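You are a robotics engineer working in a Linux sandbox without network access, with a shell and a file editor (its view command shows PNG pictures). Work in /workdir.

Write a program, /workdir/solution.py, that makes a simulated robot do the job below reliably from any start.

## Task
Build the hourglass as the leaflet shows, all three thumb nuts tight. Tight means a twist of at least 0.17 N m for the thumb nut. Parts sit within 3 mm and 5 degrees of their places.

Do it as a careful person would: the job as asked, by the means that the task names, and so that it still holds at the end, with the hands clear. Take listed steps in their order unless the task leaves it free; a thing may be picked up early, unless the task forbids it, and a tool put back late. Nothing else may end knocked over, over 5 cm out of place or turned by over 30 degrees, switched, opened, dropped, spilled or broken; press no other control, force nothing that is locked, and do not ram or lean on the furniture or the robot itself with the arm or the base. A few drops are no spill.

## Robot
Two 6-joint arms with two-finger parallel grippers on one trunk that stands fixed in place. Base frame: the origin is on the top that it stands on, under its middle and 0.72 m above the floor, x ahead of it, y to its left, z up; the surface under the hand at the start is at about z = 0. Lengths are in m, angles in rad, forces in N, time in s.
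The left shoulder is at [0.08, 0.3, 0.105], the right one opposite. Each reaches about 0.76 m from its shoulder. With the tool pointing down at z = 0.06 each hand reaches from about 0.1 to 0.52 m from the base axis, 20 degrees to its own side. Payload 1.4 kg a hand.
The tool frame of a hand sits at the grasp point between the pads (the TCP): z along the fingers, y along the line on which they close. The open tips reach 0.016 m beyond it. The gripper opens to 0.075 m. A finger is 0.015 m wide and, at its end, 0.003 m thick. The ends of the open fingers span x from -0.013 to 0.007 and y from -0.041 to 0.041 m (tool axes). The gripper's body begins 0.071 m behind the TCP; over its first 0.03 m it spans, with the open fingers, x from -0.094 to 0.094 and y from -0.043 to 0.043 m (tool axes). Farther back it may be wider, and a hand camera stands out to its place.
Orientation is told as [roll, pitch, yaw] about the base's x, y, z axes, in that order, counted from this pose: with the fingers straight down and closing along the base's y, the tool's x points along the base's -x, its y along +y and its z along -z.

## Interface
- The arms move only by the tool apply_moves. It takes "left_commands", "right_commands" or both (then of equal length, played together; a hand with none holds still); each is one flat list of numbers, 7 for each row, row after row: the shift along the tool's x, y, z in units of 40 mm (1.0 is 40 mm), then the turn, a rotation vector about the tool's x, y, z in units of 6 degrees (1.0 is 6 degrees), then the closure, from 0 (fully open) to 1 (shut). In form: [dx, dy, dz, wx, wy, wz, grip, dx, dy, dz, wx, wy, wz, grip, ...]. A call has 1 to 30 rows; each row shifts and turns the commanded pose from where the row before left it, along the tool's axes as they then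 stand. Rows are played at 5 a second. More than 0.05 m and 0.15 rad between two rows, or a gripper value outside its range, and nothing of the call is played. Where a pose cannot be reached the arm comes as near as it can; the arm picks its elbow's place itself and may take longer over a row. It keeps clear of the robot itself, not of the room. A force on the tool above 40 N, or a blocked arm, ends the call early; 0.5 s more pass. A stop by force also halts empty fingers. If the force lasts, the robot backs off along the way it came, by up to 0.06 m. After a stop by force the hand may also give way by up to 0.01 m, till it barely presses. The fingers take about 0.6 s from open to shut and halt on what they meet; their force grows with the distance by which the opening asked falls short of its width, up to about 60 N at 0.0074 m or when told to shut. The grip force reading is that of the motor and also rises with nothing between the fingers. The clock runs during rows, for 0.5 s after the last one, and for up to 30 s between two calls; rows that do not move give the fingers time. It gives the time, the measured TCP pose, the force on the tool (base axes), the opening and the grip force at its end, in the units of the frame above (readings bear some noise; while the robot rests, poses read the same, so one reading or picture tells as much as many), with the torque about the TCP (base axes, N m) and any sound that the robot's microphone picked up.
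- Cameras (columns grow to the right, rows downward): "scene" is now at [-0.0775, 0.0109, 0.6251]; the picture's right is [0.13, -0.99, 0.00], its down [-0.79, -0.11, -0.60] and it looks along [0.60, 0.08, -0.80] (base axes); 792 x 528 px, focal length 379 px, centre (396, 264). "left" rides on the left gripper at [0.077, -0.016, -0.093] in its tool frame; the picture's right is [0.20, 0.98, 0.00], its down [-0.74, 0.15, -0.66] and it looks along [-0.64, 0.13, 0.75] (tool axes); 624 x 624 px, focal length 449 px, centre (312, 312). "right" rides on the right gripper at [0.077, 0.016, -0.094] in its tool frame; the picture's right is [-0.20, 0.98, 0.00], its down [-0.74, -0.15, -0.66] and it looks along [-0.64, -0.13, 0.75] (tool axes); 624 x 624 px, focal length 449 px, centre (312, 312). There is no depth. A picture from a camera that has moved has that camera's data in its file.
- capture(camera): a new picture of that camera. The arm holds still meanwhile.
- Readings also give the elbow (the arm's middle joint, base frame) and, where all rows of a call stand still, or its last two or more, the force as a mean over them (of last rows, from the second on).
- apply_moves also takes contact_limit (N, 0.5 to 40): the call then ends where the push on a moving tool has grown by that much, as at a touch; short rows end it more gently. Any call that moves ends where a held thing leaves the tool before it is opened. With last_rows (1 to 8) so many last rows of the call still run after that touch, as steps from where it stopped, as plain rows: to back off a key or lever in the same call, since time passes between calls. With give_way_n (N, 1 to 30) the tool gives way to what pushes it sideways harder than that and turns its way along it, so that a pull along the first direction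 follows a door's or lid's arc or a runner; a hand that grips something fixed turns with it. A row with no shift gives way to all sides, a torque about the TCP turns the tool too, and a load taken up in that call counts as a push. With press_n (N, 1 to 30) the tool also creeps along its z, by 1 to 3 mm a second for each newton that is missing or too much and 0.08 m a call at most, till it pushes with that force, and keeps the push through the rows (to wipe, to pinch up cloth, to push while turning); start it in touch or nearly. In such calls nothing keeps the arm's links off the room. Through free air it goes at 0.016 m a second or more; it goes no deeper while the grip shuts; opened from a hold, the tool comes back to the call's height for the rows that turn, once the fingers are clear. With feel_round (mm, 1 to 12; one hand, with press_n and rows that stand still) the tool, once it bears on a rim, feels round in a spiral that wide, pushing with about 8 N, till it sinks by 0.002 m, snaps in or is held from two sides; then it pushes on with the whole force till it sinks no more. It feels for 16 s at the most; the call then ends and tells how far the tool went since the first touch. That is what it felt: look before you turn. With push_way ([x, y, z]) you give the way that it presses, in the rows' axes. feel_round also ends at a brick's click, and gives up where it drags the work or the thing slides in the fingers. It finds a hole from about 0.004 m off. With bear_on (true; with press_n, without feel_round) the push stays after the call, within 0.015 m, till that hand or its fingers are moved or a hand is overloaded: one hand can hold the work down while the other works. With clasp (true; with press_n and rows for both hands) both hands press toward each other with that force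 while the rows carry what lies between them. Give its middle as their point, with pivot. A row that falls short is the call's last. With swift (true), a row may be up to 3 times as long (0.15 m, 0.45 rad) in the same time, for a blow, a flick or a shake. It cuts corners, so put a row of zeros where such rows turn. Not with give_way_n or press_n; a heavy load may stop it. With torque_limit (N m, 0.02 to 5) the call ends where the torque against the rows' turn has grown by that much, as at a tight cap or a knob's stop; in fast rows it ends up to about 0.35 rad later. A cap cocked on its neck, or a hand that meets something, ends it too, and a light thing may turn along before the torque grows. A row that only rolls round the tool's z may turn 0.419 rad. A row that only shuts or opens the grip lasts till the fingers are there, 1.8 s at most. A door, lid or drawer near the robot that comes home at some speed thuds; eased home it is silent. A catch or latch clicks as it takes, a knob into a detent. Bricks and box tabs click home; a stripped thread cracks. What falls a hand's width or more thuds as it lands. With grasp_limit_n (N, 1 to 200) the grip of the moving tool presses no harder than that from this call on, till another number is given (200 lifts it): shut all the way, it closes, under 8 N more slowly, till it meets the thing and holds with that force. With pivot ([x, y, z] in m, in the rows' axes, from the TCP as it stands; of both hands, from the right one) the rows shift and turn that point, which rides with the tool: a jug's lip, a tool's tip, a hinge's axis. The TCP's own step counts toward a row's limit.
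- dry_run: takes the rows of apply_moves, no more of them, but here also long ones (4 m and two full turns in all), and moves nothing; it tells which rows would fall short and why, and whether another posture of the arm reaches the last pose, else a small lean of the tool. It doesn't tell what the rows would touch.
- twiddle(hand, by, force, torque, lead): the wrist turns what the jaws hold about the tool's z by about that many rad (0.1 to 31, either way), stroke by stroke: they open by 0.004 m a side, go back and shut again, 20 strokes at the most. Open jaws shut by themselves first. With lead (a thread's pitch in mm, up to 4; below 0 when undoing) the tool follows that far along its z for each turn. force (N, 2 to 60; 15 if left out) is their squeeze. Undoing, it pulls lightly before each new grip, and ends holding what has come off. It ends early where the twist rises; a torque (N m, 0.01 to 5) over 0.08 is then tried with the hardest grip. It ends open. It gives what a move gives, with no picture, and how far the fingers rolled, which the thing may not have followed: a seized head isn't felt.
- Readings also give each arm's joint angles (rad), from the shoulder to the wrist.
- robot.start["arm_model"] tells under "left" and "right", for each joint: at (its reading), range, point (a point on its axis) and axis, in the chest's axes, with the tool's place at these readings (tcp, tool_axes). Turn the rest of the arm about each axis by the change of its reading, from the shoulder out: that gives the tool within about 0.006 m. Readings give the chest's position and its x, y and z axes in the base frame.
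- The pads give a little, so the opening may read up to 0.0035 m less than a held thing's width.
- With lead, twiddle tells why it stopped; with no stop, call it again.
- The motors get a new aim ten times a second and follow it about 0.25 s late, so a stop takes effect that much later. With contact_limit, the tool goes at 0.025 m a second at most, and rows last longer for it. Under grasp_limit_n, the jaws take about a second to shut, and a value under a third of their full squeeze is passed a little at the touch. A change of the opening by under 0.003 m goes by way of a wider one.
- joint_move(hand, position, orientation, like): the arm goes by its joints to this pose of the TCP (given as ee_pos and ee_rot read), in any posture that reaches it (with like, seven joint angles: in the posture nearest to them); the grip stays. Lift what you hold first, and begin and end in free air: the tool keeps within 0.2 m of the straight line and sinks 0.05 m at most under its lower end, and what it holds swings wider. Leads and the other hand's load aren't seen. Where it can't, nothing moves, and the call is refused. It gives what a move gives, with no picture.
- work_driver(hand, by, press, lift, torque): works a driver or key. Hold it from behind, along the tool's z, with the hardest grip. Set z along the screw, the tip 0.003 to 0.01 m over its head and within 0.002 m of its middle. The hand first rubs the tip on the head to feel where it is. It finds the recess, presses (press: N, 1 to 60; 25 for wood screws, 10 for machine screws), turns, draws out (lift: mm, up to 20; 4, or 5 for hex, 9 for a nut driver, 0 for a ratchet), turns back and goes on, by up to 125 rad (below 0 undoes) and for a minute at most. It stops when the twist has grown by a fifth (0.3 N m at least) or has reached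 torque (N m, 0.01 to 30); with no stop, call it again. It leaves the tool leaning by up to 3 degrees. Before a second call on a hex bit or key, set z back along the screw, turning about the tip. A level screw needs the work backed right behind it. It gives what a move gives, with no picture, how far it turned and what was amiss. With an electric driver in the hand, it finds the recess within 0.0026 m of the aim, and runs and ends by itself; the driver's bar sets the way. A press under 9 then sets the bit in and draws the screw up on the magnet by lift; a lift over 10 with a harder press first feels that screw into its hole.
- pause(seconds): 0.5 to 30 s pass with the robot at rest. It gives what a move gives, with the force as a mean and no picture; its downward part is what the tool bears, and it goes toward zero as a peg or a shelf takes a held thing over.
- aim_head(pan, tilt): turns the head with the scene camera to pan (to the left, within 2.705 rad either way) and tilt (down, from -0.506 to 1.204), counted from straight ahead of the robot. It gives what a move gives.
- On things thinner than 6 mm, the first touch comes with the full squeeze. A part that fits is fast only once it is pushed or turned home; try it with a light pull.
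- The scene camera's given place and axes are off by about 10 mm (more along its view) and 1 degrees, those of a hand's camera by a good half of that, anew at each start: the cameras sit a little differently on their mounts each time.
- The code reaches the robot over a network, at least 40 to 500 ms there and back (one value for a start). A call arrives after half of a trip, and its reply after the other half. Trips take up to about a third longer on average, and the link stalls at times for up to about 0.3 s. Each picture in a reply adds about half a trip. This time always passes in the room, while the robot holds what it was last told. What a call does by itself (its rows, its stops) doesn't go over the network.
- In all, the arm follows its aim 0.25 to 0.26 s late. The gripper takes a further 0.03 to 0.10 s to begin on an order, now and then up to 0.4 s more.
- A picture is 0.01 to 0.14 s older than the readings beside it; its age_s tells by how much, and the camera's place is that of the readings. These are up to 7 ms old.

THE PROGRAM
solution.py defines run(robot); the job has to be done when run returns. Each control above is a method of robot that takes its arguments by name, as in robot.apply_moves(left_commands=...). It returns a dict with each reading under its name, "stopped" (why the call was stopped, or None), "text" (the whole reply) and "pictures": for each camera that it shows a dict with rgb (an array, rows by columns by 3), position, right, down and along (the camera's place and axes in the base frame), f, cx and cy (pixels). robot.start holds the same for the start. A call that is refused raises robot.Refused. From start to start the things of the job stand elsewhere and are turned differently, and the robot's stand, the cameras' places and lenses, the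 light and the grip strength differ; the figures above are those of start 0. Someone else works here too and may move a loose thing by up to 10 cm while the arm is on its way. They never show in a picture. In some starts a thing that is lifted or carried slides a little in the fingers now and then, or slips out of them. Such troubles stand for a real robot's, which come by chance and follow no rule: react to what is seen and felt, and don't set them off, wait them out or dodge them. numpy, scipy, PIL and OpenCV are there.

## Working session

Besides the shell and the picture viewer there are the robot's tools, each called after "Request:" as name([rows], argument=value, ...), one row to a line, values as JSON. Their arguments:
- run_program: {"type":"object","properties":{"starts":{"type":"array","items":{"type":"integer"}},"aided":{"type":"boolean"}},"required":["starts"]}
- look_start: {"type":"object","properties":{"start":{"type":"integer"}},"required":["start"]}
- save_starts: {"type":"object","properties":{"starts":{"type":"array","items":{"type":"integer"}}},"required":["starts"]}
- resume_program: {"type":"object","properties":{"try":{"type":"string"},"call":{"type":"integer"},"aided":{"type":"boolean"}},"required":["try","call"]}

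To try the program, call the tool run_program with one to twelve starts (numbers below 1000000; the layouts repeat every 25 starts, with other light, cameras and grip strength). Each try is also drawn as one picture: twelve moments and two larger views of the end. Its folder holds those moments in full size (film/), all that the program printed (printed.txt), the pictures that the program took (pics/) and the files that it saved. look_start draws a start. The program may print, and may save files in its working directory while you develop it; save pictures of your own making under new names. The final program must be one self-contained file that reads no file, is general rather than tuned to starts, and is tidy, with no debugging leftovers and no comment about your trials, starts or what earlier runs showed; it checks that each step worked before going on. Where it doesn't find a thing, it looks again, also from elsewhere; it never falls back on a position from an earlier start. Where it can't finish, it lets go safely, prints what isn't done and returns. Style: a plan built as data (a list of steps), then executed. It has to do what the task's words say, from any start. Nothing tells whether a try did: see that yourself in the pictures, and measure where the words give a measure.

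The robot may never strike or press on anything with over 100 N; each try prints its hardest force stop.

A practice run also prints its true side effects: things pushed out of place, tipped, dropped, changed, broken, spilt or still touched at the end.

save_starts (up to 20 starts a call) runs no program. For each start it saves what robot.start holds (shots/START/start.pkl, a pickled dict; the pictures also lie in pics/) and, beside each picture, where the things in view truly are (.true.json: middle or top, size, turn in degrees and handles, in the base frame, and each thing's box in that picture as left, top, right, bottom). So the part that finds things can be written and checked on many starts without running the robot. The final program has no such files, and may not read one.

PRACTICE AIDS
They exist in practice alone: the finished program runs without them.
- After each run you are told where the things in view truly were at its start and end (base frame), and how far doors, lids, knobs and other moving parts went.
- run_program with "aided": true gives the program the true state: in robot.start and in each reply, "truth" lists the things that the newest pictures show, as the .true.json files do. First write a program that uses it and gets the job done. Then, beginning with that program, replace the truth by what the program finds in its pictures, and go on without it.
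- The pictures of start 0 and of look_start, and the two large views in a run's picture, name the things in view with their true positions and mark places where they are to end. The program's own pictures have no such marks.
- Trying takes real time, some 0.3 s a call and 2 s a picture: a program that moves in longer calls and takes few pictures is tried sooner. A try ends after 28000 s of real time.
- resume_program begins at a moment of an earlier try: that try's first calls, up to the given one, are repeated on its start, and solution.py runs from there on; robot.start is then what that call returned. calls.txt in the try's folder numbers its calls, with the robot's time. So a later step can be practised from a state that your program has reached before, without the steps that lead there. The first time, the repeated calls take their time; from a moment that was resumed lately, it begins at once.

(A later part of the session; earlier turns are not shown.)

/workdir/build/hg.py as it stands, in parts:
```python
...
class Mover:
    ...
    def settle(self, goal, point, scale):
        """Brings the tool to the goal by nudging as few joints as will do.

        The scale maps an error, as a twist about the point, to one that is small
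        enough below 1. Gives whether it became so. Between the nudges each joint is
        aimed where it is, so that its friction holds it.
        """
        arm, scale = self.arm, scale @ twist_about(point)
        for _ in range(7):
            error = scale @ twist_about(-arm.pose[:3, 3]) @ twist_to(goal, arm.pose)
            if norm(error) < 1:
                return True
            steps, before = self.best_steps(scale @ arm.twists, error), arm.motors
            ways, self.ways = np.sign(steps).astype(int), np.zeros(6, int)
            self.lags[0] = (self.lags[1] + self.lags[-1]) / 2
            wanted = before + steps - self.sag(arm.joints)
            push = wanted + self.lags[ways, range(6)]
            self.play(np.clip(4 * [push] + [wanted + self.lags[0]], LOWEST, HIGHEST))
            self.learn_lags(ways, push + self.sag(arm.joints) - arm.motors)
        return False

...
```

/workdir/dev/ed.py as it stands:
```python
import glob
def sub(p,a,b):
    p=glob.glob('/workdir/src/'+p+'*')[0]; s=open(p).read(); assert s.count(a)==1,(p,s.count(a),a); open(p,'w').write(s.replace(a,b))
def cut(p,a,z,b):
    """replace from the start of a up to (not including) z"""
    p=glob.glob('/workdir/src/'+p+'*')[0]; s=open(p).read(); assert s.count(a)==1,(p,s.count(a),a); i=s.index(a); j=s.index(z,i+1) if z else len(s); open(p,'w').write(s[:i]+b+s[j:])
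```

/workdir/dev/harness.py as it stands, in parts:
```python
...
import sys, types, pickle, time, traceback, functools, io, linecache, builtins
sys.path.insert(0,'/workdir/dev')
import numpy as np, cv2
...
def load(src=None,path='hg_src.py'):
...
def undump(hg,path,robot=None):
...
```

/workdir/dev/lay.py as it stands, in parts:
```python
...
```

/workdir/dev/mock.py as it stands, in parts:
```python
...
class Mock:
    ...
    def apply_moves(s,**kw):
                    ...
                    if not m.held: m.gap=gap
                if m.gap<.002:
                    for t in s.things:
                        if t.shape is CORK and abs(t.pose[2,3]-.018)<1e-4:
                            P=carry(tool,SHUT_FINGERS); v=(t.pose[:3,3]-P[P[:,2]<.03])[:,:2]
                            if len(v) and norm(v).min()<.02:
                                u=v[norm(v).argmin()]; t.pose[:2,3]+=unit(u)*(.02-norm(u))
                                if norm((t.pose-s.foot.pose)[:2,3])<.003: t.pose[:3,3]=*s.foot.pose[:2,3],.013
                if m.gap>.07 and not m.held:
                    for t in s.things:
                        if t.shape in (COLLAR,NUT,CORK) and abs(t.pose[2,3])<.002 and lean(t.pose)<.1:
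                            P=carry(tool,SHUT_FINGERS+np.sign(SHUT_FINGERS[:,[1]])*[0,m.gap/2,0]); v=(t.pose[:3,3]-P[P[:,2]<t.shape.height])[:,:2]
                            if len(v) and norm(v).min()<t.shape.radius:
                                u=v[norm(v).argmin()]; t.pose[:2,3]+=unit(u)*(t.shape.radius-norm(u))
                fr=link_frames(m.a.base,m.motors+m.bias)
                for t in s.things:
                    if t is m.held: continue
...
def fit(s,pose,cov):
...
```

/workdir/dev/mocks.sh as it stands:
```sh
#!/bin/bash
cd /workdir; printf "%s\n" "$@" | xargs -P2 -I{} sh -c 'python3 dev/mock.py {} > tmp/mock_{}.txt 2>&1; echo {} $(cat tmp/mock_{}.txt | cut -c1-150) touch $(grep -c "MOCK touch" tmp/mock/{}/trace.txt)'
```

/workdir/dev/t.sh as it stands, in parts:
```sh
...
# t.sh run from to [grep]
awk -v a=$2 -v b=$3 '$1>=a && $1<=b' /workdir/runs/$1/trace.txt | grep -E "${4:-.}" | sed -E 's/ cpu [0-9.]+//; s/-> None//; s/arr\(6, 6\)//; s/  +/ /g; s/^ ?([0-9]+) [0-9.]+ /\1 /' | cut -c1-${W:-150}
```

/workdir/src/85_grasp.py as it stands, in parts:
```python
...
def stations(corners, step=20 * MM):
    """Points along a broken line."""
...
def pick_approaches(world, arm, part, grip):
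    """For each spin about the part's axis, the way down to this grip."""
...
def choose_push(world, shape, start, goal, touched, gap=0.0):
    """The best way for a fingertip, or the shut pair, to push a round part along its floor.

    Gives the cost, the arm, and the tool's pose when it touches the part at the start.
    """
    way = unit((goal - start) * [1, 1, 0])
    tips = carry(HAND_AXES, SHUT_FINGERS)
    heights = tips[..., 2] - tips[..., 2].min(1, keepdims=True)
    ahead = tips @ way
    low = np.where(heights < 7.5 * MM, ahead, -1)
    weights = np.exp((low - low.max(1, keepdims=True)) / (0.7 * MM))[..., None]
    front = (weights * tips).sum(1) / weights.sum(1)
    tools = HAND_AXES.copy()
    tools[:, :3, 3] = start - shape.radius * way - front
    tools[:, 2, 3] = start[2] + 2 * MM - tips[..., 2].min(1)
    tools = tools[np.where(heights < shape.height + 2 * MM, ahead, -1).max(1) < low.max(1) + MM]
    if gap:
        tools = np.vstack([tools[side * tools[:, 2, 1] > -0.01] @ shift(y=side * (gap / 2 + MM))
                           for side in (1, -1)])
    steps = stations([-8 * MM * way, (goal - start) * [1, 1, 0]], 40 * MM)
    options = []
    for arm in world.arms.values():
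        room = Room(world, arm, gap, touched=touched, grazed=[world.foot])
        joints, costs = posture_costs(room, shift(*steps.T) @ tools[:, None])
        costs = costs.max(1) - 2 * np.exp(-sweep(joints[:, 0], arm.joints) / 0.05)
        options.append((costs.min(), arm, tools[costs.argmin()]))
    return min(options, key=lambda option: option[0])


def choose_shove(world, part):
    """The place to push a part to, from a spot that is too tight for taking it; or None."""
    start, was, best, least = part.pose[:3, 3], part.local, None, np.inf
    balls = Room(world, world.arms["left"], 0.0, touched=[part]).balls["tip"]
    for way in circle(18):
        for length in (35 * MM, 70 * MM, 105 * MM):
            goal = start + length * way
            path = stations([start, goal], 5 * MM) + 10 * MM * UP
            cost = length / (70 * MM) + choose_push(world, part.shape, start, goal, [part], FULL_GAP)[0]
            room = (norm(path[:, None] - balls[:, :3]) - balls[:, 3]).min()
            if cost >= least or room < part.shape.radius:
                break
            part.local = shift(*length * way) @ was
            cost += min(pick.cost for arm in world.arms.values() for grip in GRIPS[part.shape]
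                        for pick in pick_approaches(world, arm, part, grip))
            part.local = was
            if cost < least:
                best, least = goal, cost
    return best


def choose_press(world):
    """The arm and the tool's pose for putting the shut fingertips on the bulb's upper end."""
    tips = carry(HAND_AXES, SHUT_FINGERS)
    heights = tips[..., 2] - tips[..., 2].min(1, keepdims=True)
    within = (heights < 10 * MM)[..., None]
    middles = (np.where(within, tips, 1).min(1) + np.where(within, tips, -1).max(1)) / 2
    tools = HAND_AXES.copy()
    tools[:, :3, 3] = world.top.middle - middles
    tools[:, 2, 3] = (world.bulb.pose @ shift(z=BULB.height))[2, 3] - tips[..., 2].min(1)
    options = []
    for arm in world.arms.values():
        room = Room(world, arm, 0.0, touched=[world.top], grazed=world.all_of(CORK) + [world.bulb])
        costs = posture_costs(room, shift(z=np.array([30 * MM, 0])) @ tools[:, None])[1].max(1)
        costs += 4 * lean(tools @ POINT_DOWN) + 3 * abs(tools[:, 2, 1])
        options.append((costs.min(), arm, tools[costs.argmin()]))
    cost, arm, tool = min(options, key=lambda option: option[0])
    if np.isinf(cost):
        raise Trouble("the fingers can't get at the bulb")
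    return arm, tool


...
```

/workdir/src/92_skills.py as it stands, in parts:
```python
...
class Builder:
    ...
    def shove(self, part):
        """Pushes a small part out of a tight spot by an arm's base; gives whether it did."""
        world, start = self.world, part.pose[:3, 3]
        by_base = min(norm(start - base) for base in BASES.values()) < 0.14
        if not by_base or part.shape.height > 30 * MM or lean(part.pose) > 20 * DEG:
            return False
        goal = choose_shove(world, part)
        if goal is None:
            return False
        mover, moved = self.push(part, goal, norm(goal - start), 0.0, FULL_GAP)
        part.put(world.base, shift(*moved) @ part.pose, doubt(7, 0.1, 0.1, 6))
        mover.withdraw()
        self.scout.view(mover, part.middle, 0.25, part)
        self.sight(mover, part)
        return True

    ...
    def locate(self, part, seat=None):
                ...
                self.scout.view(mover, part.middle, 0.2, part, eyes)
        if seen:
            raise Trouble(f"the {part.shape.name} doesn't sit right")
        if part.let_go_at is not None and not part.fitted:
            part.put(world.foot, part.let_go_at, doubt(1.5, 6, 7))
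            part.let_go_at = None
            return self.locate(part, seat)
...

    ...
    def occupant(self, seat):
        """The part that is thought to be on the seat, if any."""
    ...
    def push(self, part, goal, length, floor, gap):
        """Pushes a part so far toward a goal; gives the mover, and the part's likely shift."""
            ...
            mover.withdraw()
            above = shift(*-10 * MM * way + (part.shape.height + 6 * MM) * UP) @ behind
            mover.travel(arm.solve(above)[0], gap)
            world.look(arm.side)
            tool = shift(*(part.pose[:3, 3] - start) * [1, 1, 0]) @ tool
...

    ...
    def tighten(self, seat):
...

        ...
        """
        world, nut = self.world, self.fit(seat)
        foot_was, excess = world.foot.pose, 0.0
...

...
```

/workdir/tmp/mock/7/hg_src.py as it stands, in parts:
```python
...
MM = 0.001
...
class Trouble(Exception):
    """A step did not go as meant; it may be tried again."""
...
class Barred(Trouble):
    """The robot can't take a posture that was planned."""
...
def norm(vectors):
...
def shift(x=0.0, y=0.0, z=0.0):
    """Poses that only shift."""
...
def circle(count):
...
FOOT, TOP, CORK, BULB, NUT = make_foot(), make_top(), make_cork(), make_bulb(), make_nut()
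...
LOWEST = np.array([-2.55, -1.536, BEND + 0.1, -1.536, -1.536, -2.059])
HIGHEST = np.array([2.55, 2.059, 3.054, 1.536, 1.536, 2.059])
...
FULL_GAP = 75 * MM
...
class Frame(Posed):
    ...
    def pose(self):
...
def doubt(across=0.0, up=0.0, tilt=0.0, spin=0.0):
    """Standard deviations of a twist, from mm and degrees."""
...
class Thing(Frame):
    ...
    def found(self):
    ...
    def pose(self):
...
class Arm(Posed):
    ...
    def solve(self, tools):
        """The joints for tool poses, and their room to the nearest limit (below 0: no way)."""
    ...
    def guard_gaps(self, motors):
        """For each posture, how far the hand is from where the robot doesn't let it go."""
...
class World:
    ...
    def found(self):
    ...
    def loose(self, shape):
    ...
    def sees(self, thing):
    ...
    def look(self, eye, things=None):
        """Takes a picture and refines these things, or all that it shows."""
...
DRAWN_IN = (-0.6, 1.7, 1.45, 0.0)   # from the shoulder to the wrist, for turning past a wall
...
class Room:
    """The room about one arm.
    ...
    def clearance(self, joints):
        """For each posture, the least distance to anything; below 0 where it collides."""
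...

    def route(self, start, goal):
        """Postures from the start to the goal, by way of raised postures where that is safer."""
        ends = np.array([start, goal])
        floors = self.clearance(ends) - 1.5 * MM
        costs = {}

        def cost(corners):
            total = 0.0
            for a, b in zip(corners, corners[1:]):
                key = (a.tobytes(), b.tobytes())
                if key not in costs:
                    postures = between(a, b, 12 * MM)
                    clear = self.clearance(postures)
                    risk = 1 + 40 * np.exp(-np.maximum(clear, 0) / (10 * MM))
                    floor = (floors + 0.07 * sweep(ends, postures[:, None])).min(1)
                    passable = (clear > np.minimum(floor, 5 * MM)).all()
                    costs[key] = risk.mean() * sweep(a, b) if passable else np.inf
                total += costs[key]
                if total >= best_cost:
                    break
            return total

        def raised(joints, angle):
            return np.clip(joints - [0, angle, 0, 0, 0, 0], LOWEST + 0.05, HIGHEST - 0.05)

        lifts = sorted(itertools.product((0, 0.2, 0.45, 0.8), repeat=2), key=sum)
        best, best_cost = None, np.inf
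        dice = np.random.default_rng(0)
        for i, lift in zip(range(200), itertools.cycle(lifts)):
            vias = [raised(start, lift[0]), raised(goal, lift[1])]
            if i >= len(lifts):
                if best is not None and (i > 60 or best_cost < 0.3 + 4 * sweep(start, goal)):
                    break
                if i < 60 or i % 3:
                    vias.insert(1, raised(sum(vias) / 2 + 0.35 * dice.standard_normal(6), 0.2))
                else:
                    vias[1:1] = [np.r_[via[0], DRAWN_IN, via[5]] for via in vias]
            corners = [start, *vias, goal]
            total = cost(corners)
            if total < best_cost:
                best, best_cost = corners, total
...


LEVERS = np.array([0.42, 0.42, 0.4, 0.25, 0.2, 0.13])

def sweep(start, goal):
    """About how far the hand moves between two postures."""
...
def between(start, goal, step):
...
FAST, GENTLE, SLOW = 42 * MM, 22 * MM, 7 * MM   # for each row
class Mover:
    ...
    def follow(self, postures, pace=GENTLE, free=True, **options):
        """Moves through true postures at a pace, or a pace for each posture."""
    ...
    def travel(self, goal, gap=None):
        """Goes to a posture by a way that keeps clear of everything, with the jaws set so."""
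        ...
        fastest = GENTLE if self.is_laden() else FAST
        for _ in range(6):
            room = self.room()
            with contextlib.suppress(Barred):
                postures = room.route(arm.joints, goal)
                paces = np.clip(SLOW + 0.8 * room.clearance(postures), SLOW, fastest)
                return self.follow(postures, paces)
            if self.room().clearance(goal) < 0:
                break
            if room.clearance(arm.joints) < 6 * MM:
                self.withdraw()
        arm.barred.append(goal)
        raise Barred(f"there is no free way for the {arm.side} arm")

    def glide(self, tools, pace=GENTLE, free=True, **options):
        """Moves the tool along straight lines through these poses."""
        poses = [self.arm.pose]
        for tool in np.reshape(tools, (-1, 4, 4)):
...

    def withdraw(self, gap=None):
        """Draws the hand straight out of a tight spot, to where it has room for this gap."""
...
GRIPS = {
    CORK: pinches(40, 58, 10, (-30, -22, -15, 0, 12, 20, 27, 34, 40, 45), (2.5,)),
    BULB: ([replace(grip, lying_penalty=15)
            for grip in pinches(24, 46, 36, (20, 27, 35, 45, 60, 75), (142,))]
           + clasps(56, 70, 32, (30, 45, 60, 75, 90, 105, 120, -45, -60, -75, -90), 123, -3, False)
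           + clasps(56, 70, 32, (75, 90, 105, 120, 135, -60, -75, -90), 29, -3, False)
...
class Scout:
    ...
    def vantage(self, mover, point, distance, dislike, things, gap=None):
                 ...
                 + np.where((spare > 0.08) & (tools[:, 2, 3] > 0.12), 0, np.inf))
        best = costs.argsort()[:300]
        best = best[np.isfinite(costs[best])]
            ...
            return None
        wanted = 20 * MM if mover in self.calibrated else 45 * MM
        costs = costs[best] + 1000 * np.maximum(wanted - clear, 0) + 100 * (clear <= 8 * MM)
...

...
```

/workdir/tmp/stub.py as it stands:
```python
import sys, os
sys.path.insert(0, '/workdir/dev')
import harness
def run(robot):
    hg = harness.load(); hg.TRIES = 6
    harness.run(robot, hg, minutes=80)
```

```bash
cd /workdir; cat > tmp/e1.py <<'EOF'
import sys; sys.path.insert(0,'/workdir/dev')
from ed import *
cut('80','    def route(self, start, goal):','LEVERS = ','''    def route(self, start, goal):
        """Postures from the start to the goal, by way of raised postures where that is safer.

        Gives None if no free way is found.
        """
        ends = np.array([start, goal])
        floors = self.clearance(ends) - 1.5 * MM
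        dice, costs = np.random.default_rng(len(self.arm.barred)), {}

        def leg(a, b):
            """The postures on a straight leg, their clearances, and which of them will do."""
            postures = between(a, b, 12 * MM)
            clear = self.clearance(postures)
            floor = (floors + 0.07 * sweep(ends, postures[:, None])).min(1)
            return postures, clear, clear > np.minimum(floor, 5 * MM)

        def cost(corners):
            total = 0.0
            for a, b in zip(corners, corners[1:]):
                key = (a.tobytes(), b.tobytes())
                if key not in costs:
                    _, clear, free = leg(a, b)
                    risk = 1 + 40 * np.exp(-np.maximum(clear, 0) / (10 * MM))
                    costs[key] = risk.mean() * sweep(a, b) if free.all() else np.inf
                total += costs[key]
                if total >= best_cost:
                    break
            return total

        def raised(joints, angle):
            return np.clip(joints - [0, angle, 0, 0, 0, 0], LOWEST + 0.05, HIGHEST - 0.05)

        lifts = sorted(itertools.product((0, 0.2, 0.45, 0.8), repeat=2), key=sum)
        best, best_cost = None, np.inf
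        for i, lift in zip(range(100), itertools.cycle(lifts)):
            vias = [raised(start, lift[0]), raised(goal, lift[1])]
            if i >= len(lifts):
                if best is not None and (i > 60 or best_cost < 0.3 + 4 * sweep(start, goal)):
                    break
                if i < 60 or i % 3:
                    vias.insert(1, raised(sum(vias) / 2 + 0.35 * dice.standard_normal(6), 0.2))
                else:
                    vias[1:1] = [np.r_[via[0], DRAWN_IN, via[5]] for via in vias]
            corners = [start, *vias, goal]
            total = cost(corners)
            if total < best_cost:
                best, best_cost = corners, total
        if best is None:
            best = grow_trees(start, goal, leg, dice)
            if best is None:
                return None
            for _ in range(4 * len(best)):
                i, j = sorted(dice.integers(len(best), size=2))
                if j > i + 1 and cost([best[i], best[j]]) < cost(best[i:j + 1]):
                    best[i + 1:j] = []
        return np.vstack([between(a, b, 12 * MM) for a, b in zip(best, best[1:]) if (a != b).any()]
                         or [goal])


def grow_trees(start, goal, leg, dice):
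    """Grows a tree of free ways from either end; gives the corners of the way where they meet."""
    trees = [[[start]], [[goal]]]
    for i in range(700):
        order = trees[::(-1) ** i]
        target = order[0][dice.integers(len(order[0]))][-1] + 0.5 * dice.standard_normal(6)
        target = np.clip(target, LOWEST + 0.08, HIGHEST - 0.08)
        for tree in order:
            way = tree[sweep(np.array([way[-1] for way in tree]), target).argmin()]
            postures, _, free = leg(way[-1], target)
            count = len(free) if free.all() else free.argmin() - 1
            if count < 1:
                break
            target = postures[count - 1]
            tree.append(way + [target])
        else:
            if free.all():
                return trees[0][-1] + trees[1][-1][-2::-1]
    return None


''')
cut('82','        for _ in range(6):\n            room = self.room()','    def glide(','''        for _ in range(6):
            room = self.room()
            postures = room.route(arm.joints, goal)
            if postures is not None:
                with contextlib.suppress(Barred):
                    paces = np.clip(SLOW + 0.8 * room.clearance(postures), SLOW, fastest)
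                    return self.follow(postures, paces)
            cramped = room.clearance(arm.joints) < 6 * MM
            if self.room().clearance(goal) < 0 or postures is None and not cramped:
                break
            if cramped:
                self.withdraw()
        arm.barred.append(goal)
        raise Barred(f"there is no free way for the {arm.side} arm")

''')
EOF
python3 tmp/e1.py; grep -n "\.route(" src/*; cat > tmp/t7.py <<'EOF'
import sys,glob,time; sys.path.insert(0,'/workdir/dev')
import harness, numpy as np
hg=harness.load(path=None); from hg import *
for f in sorted(glob.glob('/workdir/tmp/mock/6/ck/*_14.pkl'))[1:3]:
  b,k,n=harness.undump(hg,f)
  w=b.world; m=b.movers['right']; arm=m.arm; arm.barred=[]; room=m.room()
  for g in ([1.052,0.655,0.993,1.026,-0.657,1.563],[0,-.15,1.3,1.45,0,0],[-1.43,-.15,1.3,1.45,0,0]):
    t=time.time(); P=room.route(arm.joints,np.array(g)); print('%.1f s'%(time.time()-t),None if P is None else (len(P),room.clearance(P).min(),np.ptp(P,axis=0)))
EOF
python3 tmp/t7.py
```

```text
src/82_motion.py:133:            postures = room.route(arm.joints, goal)
0.3 s (91, np.float64(0.008648083496009706), array([0.347, 0.864, 0.117, 1.209, 0.494, 3.457]))
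0.6 s (78, np.float64(0.005259016196197341), array([1.211, 1.009, 0.548, 1.049, 1.115, 1.855]))
1.1 s (176, np.float64(0.00019926101727141265), array([2.641, 1.637, 1.13 , 1.055, 1.591, 1.855]))
0.2 s (91, np.float64(0.0070119990159817165), array([0.347, 0.864, 0.139, 1.188, 0.494, 3.457]))
0.3 s (100, np.float64(0.005396339662149241), array([1.211, 1.008, 0.83 , 1.439, 0.938, 1.967]))
0.5 s (221, np.float64(0.00019926101727141265), array([3.462, 1.654, 1.297, 1.439, 1.649, 2.04 ]))
```

```bash
cd /workdir; time dev/mocks.sh 6 4 22 20
```

```text
4 The hourglass is built. step 17 calls 1055 t 1788 cpu 74 retries 0 touch 0
6 Stopped: there is no free way for the left arm. Not done: screw a thumb nut onto rod 3; tighten the thumb nut on rod 1; tighten the thumb nut on rod 2 step 14 calls 827 t 1349 cpu 93 retries 3 touch 0
22 Stopped: a thumb nut is nowhere to be seen. Not done: tighten the thumb nut on rod 2; tighten the thumb nut on rod 3. step 16 calls 1332 t 2111 cpu 92 retries 3 touch 0
20 The hourglass is built. step 17 calls 1065 t 1775 cpu 76 retries 0 touch 1
real	2m50.885s
user	5m33.301s
sys	0m1.710s
```

```bash
cd /workdir; awk '$1>=794 && $1<=830' tmp/mock/6/trace.txt | sed -E 's/ +/ /g; s/cpu [0-9.]+//' | cut -c1-150 | grep -v "choose_pick.*inf" | head -42; echo; n=$(grep -m1 "step 16" tmp/mock/22/trace.txt | awk '{print $1}'); awk -v n=$n '$1>=n-30 && $1<=n+14' tmp/mock/22/trace.txt | sed -E 's/ +/ /g; s/cpu [0-9.]+//' | cut -c1-150 | tail -50; grep "MOCK touch" tmp/mock/20/trace.txt
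```

```text
 794 1291.0 glide P[164.2 308.5 43.9] 0.007 -> None calls 2 
 796 1293.9 withdraw -> None calls 2 
 796 1293.9 view right [0.167 0.311 0.009] 0.25 nut
 802 1311.2 travel [ 1.052 0.655 0.993 1.026 -0.657 1.563] None -> None calls 6 
 803 1311.6 look right  foot(0,0,-0) colu(0,0,-0) coll(0,0,-0) nut(1,0,-0)
 804 1312.0 look right  foot(0,0,-0) colu(0,0,-0) coll(0,0,-0) nut(0,0,-0)
 804 1312.0 view left [0.135 0.292 0.009] 0.25 nut []
 806 1317.5 travel [ 0. -0.15 1.3 1.45 0. 0. ] -> None calls 2 
 808 1321.4 travel [ 0.867 -0.276 2.088 1.45 0.172 -0.956] None -> None calls 2 
 809 1321.8 look left  nut(0,0,-0)
 809 1321.8 view left [0.135 0.292 0.009] 0.25 nut [[0.229 0.316 0.24 ]]
 811 1328.7 travel [-0.402 -0.561 2.105 1.431 -0.128 -1.002] None -> None calls 2 
 812 1329.1 look left  foot(0,0,-0) plan bulb(0,0,-0) colu(0,0,-0) coll(0,0,-0) colu(0,0,-0) coll(0,0,-0) coll(0,0,-0) nut(0,0,-0)
 812 1329.1 PRINT no thumb nut can be taken as it lies; trying again
 812 1329.1 recover nut
 814 1330.8 withdraw -> None calls 2 
 814 1330.8 === step 14 screw a thumb nut onto rod 3
 814 1330.8 screw_on nut
 814 1330.8 pick_up nut
 814 1330.8 shove nut
 814 1330.8 push nut [ 0.147 0.223 -0. ] 0.07 0 0.075
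 815 1332.3 withdraw -> None calls 1 
 816 1333.4 open_to 0.075 -> None calls 1 
 819 1338.1 travel [ 0.441 0.092 2.323 1.259 0.18 -0.295] 0.075 -> EXC calls 4 
 819 1338.1 PRINT there is no free way for the left arm; trying again
 819 1338.1 recover nut
 820 1339.6 withdraw -> None calls 1 
 820 1339.6 === step 14 screw a thumb nut onto rod 3
 820 1339.6 screw_on nut
 820 1339.6 pick_up nut
 820 1339.6 shove nut
 820 1339.6 push nut [ 0.147 0.223 -0. ] 0.07 0 0.075
 821 1341.1 withdraw -> None calls 1 
 822 1341.1 travel [ 0.441 0.092 2.323 1.259 0.18 -0.295] 0.075 -> EXC calls 1 
 822 1341.1 PRINT there is no free way for the left arm; trying again
 822 1341.1 recover nut
 823 1342.6 withdraw -> None calls 1 
 823 1342.6 === step 14 screw a thumb nut onto rod 3
 823 1342.6 screw_on nut
 823 1342.6 pick_up nut
 823 1342.6 shove nut
 823 1342.6 push nut [ 0.147 0.223 -0. ] 0.07 0 0.075

1169 1879.5 tighten nut
1169 1879.5 locate nut nut
1170 1879.9 look right  top(-0,-0,-0) nut(-0,-0,0)
1170 1879.9 view right [ 0.222 -0.472 0.182] 0.2 nut [[ 0.206 -0.426 0.278]]
1172 1886.4 travel [-0.401 -0.874 2.015 1.254 0.269 -0.768] None -> None calls 2 
1173 1886.8 look right  top(0,-0,-0) nut(-0,-0,0) nut(-0,-0,0) nut(-0,-0,-0)
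1173 1886.8 choose_stroke World nut -> [right,Grip,arr(23,)] calls 0 
1175 1891.5 travel [-0.85 -0.33 1.72 1.289 -0.095 -0.187] 0.04 -> None calls 2 
1177 1895.0 glide [P[ 219.4 -470.3 197.4],P[ 219.2 -470.5 197.4],P[ 219.1 -470.7 197.4],P[ 219. -471. 197.4],P[ 218.9 -471.2 197.4],P[ 218.9 -471.5 19
1178 1895.4 look right  top(0,-0,-0) nut(0,-0,-0)
1178 1895.4 settle P[ 218.9 -472.8 193.4] [ 0.222 -0.472 0.182] arr(6, 6) -> True calls 0 
1179 1896.7 shut 58 -> None calls 1  gap 23.0
1181 1900.4 glide P[ 218.8 -472.1 192.9] 0.0035 -> None calls 2 
1182 1900.8 look right  top(0,-0,-0) nut(-0,-0,-0)
1182 1900.8 tight 0.2176 0.04764 -0.01799 [ 0.485 -0.948 0.799 -0.178 0.157 0.135]
1184 1904.3 glide P[ 218.9 -471.5 192.9] 0.0035 -> None calls 2 
1185 1904.7 look right  top(-0,0,-0) nut(-0,-0,-0)
1185 1904.7 tight 0.2598 0.1375 -0.09503 [ 0.483 -0.957 0.813 -0.183 0.149 0.127]
1187 1908.0 glide P[ 219.1 -470.9 192.9] 0.0035 -> None calls 2 
1188 1908.4 look right  top(-0,-0,-0) nut(-0,-0,-0)
1188 1908.4 tight 0.3057 0.2732 0.003491 [ 0.497 -0.943 0.825 -0.19 0.158 0.128]
1188 1908.4 leave nut nut
1189 1909.5 open_to 0.04 -> None calls 1 
1191 1913.0 withdraw -> None calls 2 
1191 1913.0 locate nut nut
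1192 1913.4 look right  top(-0,-0,-0) nut(-0,0,0) nut(-0,-0,-0)
1192 1913.4 === step 16 tighten the thumb nut on rod 2
1192 1913.4 tighten nut
1192 1913.4 locate nut nut
1193 1913.8 look right  top(-0,0,-0) nut(-0,0,0) nut(-0,-0,-0)
1193 1913.8 view right [ 0.14 -0.44 0.182] 0.2 nut [[ 0.126 -0.42 0.299]]
1194 1914.2 look right  top(-0,-0,-0) nut(-0,0,0) nut(-0,-0,-0)
1194 1914.2 view right [ 0.14 -0.44 0.182] 0.2 nut [[ 0.126 -0.42 0.299],[ 0.126 -0.42 0.299]]
1195 1914.6 look right  top(-0,-0,-0) nut(-0,0,0) nut(-0,-0,-0)
1195 1914.6 view right [ 0.14 -0.44 0.182] 0.2 nut [[ 0.126 -0.42 0.299],[ 0.126 -0.42 0.299],[ 0.126 -0.42 0.299]]
1196 1915.0 look right  top(-0,-0,-0) nut(-0,0,0) nut(-0,-0,-0)
1196 1915.0 forget nut -> None calls 0 
1196 1915.0 search nut [ 0.14 -0.44 0.182]
1196 1915.0 view right [ 0.15 -0.45 0.01] 0.33
1197 1915.4 look right  top(-0,0,-0) nut(-0,0,0) nut(-0,-0,-0)
1197 1915.4 view right [ 0.2 -0.4 0.01] 0.33
1198 1915.8 look right  top(-0,0,-0) nut(-0,0,0) nut(-0,0,-0)
1198 1915.8 view right [ 0.15 -0.45 0.01] 0.33
1199 1916.2 look right  top(-0,0,-0) nut(-0,0,0) nut(-0,0,-0)
1201 1920.3 travel [-1.43 -0.15 1.3 1.45 0. 0. ] -> None calls 2 
1201 1920.3 glance [ 0.15 -0.4 0.01]
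1203 1921.7 look scene  plan
1203 1921.7 glance [ 0.2 -0.5 0.01]
1205 1923.1 look scene  plan
1205 1923.1 glance [ 0.1 -0.4 0.01]
   1    0.0   MOCK touch palm marble foot -2.2
```

```bash
cd /workdir; cat > tmp/e1.py <<'EOF'
import sys; sys.path.insert(0,'/workdir/dev')
from ed import *
cut('90','        best = costs.argsort()[:300]','        wanted = 20 * MM','''        ranking = costs.argsort()[:np.isfinite(costs).sum()]
        for best in ranking[:300], ranking[300::len(ranking) // 600 + 1]:
            clear = mover.room(gap).clearance(postures[best]) if len(best) else np.zeros(1)
            if clear.max() > 8 * MM:
                break
        else:
            return None
''')
sub('92','''        if seen:
            raise Trouble(f"the {part.shape.name} doesn't sit right")
''','''        if seen:
            raise Trouble(f"the {part.shape.name} doesn't sit right")
        if part.fitted and part.misses < 2:
            raise Trouble(f"the {part.shape.name} is hidden from view")
''')
sub('92','world, nut = self.world, self.fit(seat)','world, nut = self.world, self.occupant(seat) or self.fit(seat)')
cut('92','        mover, moved = self.push(part, goal, norm(goal - start)','        mover.withdraw()','''        for _ in range(7):
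            left = norm((goal - part.pose[:3, 3])[:2])
            mover, moved = self.push(part, goal, min(left, 20 * MM), 0.0, FULL_GAP)
            part.put(world.base, shift(*moved) @ part.pose, doubt(6, 0.1, 0.1, 6))
            world.look(mover.arm.side)
            if left < 26 * MM or not world.sees(part):
                break
''')
sub('85','''    if gap:
        tools = np.vstack([tools[side * tools[:, 2, 1] > -0.01] @ shift(y=side * (gap / 2 + MM))
                           for side in (1, -1)])
    steps = stations([-8 * MM * way, (goal - start) * [1, 1, 0]], 40 * MM)
''','''    steps = stations([-8 * MM * way, (goal - start) * [1, 1, 0]], 40 * MM)
    if gap:
        tools = np.vstack([tools[side * tools[:, 2, 1] > -0.01] @ shift(y=side * (gap / 2 + MM))
                           for side in (1, -1)])
        steps = np.vstack([steps, over_start(shape, way)])
''')
sub('85','''def choose_shove(world, part):''','''def over_start(shape, way):
    """The shift from where a push begins to where the fingers come down for it."""
    return (shape.height + 6 * MM) * UP - 14 * MM * way


def choose_shove(world, part):''')
sub('92','''            above = shift(*-10 * MM * way + (part.shape.height + 6 * MM) * UP) @ behind
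            mover.travel(arm.solve(above)[0], gap)
''','''            mover.travel(arm.solve(shift(*over_start(part.shape, way)) @ tool)[0], gap)
''')
EOF
python3 tmp/e1.py; (python3 dev/mock.py 6 "[0,1,12,13,14]" & python3 dev/mock.py 22 ; wait); grep -E "PRINT|shove|push (c|n)|touch|choose_pick.*[0-9] left" tmp/mock/6/trace.txt | sed -E 's/ +/ /g' | cut -c1-120 | tail -22
```

```text
Stopped: no thumb nut can be taken as it lies. Not done: screw a thumb nut onto rod 3.
step 14 calls 422 t 765 cpu 58 retries 3
The hourglass is built.
step 17 calls 1228 t 1961 cpu 77 retries 0
 43 68.9 choose_pick World [nut,nut,nut] nut False -> <0.7 left [278. 7. 9.] tilt 27> calls 0 cpu 0.3
 213 401.1 choose_pick World [nut,nut] nut False -> <0.7 left [283. 337. 9.] tilt 27> calls 0 cpu 0.2
 388 715.1 shove nut
 396 728.6 PRINT no thumb nut can be taken as it lies; trying again
 398 730.3 shove nut
 406 742.8 PRINT no thumb nut can be taken as it lies; trying again
 407 744.3 shove nut
 412 750.3 PRINT no thumb nut can be taken as it lies; trying again
 414 752.2 shove nut
 420 758.4 PRINT Stopped: no thumb nut can be taken as it lies. Not done: screw a thumb nut onto rod 3.
```

```bash
cd /workdir; cat > tmp/t7.py <<'EOF'
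import sys,glob; sys.path.insert(0,'/workdir/dev')
import harness, numpy as np
hg=harness.load(path=None); from hg import *
b,k,n=harness.undump(hg,sorted(glob.glob('/workdir/tmp/mock/6/ck/*_14.pkl'))[0])
w=b.world; part=w.loose(NUT)[0]
start=part.pose[:3,3]; print(start, w.arms['left'].errors[0])
pc=hg.posture_costs; res={}
def spy(room,tools,reserve=0.):
    j,sp=room.arm.solve(tools); ok=(sp>.03).all(1)
    if ok.any():
        cl=room.clearance(j[ok]); i=cl.min(1).argmax(); 
        if cl[i].min()>res.get(room.arm.side,(-9,))[0]: res[room.arm.side]=(cl[i].min(),(cl[i]*1000).round(0))
    return pc(room,tools,reserve)
hg.posture_costs=spy
for gap in (0,FULL_GAP):
  for way in circle(12):
    res.clear(); choose_push(w,part.shape,start,start+.035*way,[part],gap); print(gap,way.round(2),{k:v[1] for k,v in res.items()})
for g in GRIPS[NUT][:9]:
    res.clear(); [pick_approaches(w,a,part,g) for a in w.arms.values()]; print({k:v[1] for k,v in res.items()})
EOF
python3 tmp/t7.py
```

```text
[ 0.132  0.251 -0.   ] [ 0.022  0.045 -0.069 -0.005  0.028  0.044]
0 [1. 0. 0.] {'left': array([-23., -23., -18.]), 'right': array([-24., -11.,  -4.])}
0 [0.87 0.5  0.  ] {'left': array([-12., -11.,  -3.]), 'right': array([-9., -3., -3.])}
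0 [0.5  0.87 0.  ] {'left': array([-3., -4., -0.]), 'right': array([ 2., 10.,  9.])}
0 [0. 1. 0.] {'left': array([12.,  7.,  9.]), 'right': array([14., 11., 12.])}
0 [-0.5   0.87  0.  ] {'left': array([14.,  1.,  2.]), 'right': array([ 7., 12., 12.])}
0 [-0.87  0.5   0.  ] {'left': array([-2., -3., -4.]), 'right': array([12., 14.,  3.])}
0 [-1.  0.  0.] {'left': array([ 9.,  2., -4.]), 'right': array([10., 12.,  3.])}
0 [-0.87 -0.5   0.  ] {'left': array([ -6.,  -8., -11.]), 'right': array([ 1.,  7., -5.])}
0 [-0.5  -0.87  0.  ] {'left': array([ -3.,  -0., -11.]), 'right': array([ -8., -13., -19.])}
0 [-0. -1.  0.] {'left': array([-2., -2., -2.]), 'right': array([-13., -12., -13.])}
0 [ 0.5  -0.87  0.  ] {'left': array([-15., -15., -15.]), 'right': array([-22., -12., -11.])}
0 [ 0.87 -0.5   0.  ] {'left': array([-15., -15., -20.]), 'right': array([-28., -12.,  -6.])}
0.075 [1. 0. 0.] {'left': array([-19.,  -6.,   1., -17.]), 'right': array([-14., -14., -14., -10.])}
0.075 [0.87 0.5  0.  ] {'left': array([ -9., -10.,  -3.,  -7.]), 'right': array([-10.,  -5.,  -6.,  -9.])}
0.075 [0.5  0.87 0.  ] {'left': array([-3.,  3.,  3., -5.]), 'right': array([ 2.,  2.,  2., -1.])}
0.075 [0. 1. 0.] {'left': array([14., 10.,  2., 13.]), 'right': array([3., 3., 7., 9.])}
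0.075 [-0.5   0.87  0.  ] {'left': array([ 8.,  3.,  4., 11.]), 'right': array([ 8.,  8.,  8., 27.])}
0.075 [-0.87  0.5   0.  ] {'left': array([9., 8., 1., 3.]), 'right': array([ 8.,  8.,  7., 25.])}
0.075 [-1.  0.  0.] {'left': array([10.,  8., -2.,  6.]), 'right': array([ 8.,  8.,  5., 22.])}
0.075 [-0.87 -0.5   0.  ] {'left': array([-8.,  1., -8., -2.]), 'right': array([ -7.,  -2., -13.,   1.])}
0.075 [-0.5  -0.87  0.  ] {'left': array([ 2.,  2., -5., 10.]), 'right': array([-22., -23., -21., -22.])}
0.075 [-0. -1.  0.] {'left': array([ 4.,  5., -2., -1.]), 'right': array([-21.,  -6.,  -6., -24.])}
0.075 [ 0.5  -0.87  0.  ] {'left': array([-13.,   1.,  11., -13.]), 'right': array([-18., -14., -14., -24.])}
0.075 [ 0.87 -0.5   0.  ] {'left': array([-20., -18.,  -7., -21.]), 'right': array([-25., -14., -14., -29.])}
{'left': array([-16., -13., -10., -10.,  -8.])}
{'left': array([-7., -7.,  0.,  1., -6.])}
{'left': array([-7., -5., -4., -3., -3.])}
{'left': array([ -8.,  -9., -10.,  -4.,  -4.])}
{'left': array([-6., -7., -8., -6., -6.])}
{'left': array([-7., -8., -9., -9., -9.]), 'right': array([-28., -28., -28., -26., -28.])}
{'left': array([ -9., -14., -14., -16., -16.]), 'right': array([-17., -22., -21., -19., -21.])}
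{'right': array([10., -1., -8., -8., -8.])}
{'right': array([  9.,  -2.,  -8.,  -8., -15.])}
```

```bash
cd /workdir; cat > tmp/e1.py <<'EOF'
import sys; sys.path.insert(0,'/workdir/dev')
from ed import *
sub('85','''        steps = np.vstack([steps, over_start(shape, way)])
''','')
sub('85','''        costs = costs.max(1) - 2 * np.exp(-sweep(joints[:, 0], arm.joints) / 0.05)
''','''        costs = costs.max(1) - 2 * np.exp(-sweep(joints[:, 0], arm.joints) / 0.05)
        above = arm.solve(shift(*over_start(shape, way)) @ tools)[0]
        costs[arm.guard_gaps(above - arm.errors[0]) < MM] = np.inf
''')
cut('85','def choose_shove(world, part):','def choose_press','''def choose_shove(world, part):
    """Where to push a part that lies too tight for taking, and with what gap; or None."""
    start, was, best, least = part.pose[:3, 3], part.local, None, np.inf
    balls = Room(world, world.arms["left"], 0.0, touched=[part]).balls["tip"]
    for gap, way in itertools.product((0.0, FULL_GAP), circle(18)):
        for length in np.arange(1, 5) * 35 * MM:
            goal = start + length * way
            path = stations([start, goal], 5 * MM) + 10 * MM * UP
            room = (norm(path[:, None] - balls[:, :3]) - balls[:, 3]).min()
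            cost = choose_push(world, part.shape, start, goal, [part], gap)[0]
            cost += (length + gap) / (70 * MM)
            if cost >= least or room < part.shape.radius:
                break
            part.local = shift(*length * way) @ was
            cost += min(pick.cost for arm in world.arms.values() for grip in GRIPS[part.shape]
                        for pick in pick_approaches(world, arm, part, grip))
            part.local = was
            if cost < least:
                best, least = (goal, gap), cost
    return best


''')
sub('92','''        goal = choose_shove(world, part)
        if goal is None:
            return False
        for _ in range(7):
''','''        chosen = choose_shove(world, part)
        if chosen is None:
            return False
        goal, gap = chosen
        for _ in range(8):
''')
sub('92','min(left, 20 * MM), 0.0, FULL_GAP)','min(left, 20 * MM), 0.0, gap)')
EOF
python3 tmp/e1.py; sed -i 's/if m.gap>.07 and not m.held:/if (m.gap>.07 or m.gap<.002) and not m.held:/' dev/mock.py; for s in 0 100; do (SEED=$s python3 dev/mock.py 6 "[0,1,12,13,14]" & SEED=$s python3 dev/mock.py 7 "[0,1,5,6,7]" ; wait); for k in 6 7; do grep -E "PRINT|shove|push (c|n)|touch|choose_pick.*[0-9] (left|right)" tmp/mock/$k/trace.txt | sed -E 's/ +/ /g' | cut -c1-120 | tail -n +3 | grep -v "touch finger" | tail -12; done; done
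```

```text
The hourglass is built.
step 7 calls 230 t 334 cpu 23 retries 0
Stopped: no thumb nut can be taken as it lies. Not done: screw a thumb nut onto rod 3.
step 14 calls 426 t 782 cpu 75 retries 3
 388 715.1 shove nut
 388 715.1 push nut [ 0.184 0.342 -0. ] 0.02 0 0.075
 395 727.8 PRINT there is no free way for the right arm; trying again
 396 729.3 shove nut
 404 748.2 PRINT no thumb nut can be taken as it lies; trying again
 406 750.3 shove nut
 414 761.2 PRINT no thumb nut can be taken as it lies; trying again
 416 762.9 shove nut
 424 775.4 PRINT Stopped: no thumb nut can be taken as it lies. Not done: screw a thumb nut onto rod 3.
 111 163.7 shove collar
 111 163.7 push collar [-0.049 -0.184 0. ] 0.02 0 0.075
 126 189.0 push collar [-0.049 -0.184 0. ] 0.02 0 0.075
 138 204.0 push collar [-0.049 -0.184 0. ] 0.02 0 0.075
 148 216.7 push collar [-0.049 -0.184 0. ] 0.02 0 0.075
 159 229.4 push collar [-0.049 -0.184 0. ] 0.02 0 0.075
 171 244.0 push collar [-0.049 -0.184 0. ] 0.02 0 0.075
 189 264.5 choose_pick World [collar] collar False -> <6.5 right [ -36. -173. 13.] tilt 20> calls 0 cpu 0.2
 228 327.1 PRINT The hourglass is built.
The hourglass is built.
step 7 calls 228 t 327 cpu 33 retries 2
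The hourglass is built.
step 14 calls 588 t 1127 cpu 56 retries 0
 386 739.2 shove nut
 386 739.2 push nut [0.126 0.217 0. ] 0.02 0 0.075
 397 758.0 push nut [0.126 0.217 0. ] 0.02 0 0.075
 410 777.8 choose_pick World [nut] nut False -> <4.7 left [138. 225. 9.] tilt 22> calls 0 cpu 0.1
 586 1120.9 PRINT The hourglass is built.
 109 159.3 shove collar
 117 175.6 PRINT no brass collar can be taken as it lies; trying again
 119 177.7 choose_pick World [collar] collar True -> <19.3 right [ 22. -184. 13.] tilt 0> calls 0 cpu 1.4
 119 177.7 shove collar
 119 177.7 push collar [-0.013 -0.184 0. ] 0.02 0 0.075
 135 204.1 push collar [-0.013 -0.184 0. ] 0.02 0 0.075
 148 219.2 choose_pick World [collar] collar False -> <9.9 right [ -1. -174. 13.] tilt 20> calls 0 cpu 0.2
 158 232.2 PRINT the right arm can't go the way that was planned; trying again
 160 236.3 choose_pick World [collar] collar True -> <13.3 right [ -1. -174. 13.] tilt 0> calls 0 cpu 1.2
 193 278.0 choose_pick World [collar] collar False -> <3.8 right [ 419. -201. 12.] tilt 42> calls 0 cpu 0.3
 224 317.6 PRINT The hourglass is built.
```

```bash
cd /workdir; cat > tmp/e1.py <<'EOF'
import sys; sys.path.insert(0,'/workdir/dev')
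from ed import *
sub('85','if cost >= least or room < part.shape.radius:','if cost >= least or room < part.shape.radius or goal[0] < -25 * MM:')
EOF
python3 tmp/e1.py; python3 dev/mock.py 1 "[0,1,2,3]"; sed -i 's/hg.TRIES = 6/hg.TRIES = 7/; s/minutes=80/minutes=98/' tmp/stub.py; cp tmp/stub.py solution.py; cp -r src tmp/src_028; du -sh runs; df -h /workdir | tail -1; ls runs | sed 's/_start.*//' | sort | uniq -c | tr '\n' ' '
```

```text
The hourglass is built.
step 3 calls 133 t 201 cpu 11 retries 0
4.7G	runs
/dev/vda        252G  6.4G   75G   8% /
      1 003       4 004       2 005       1 006       3 008       1 009       3 010       4 011       8 012       3 013       2 014       9 015       1 016      12 017       2 018       3 019       3 020       2 021      12 022       8 023       4 024       1 025      12 026       7 027 
```

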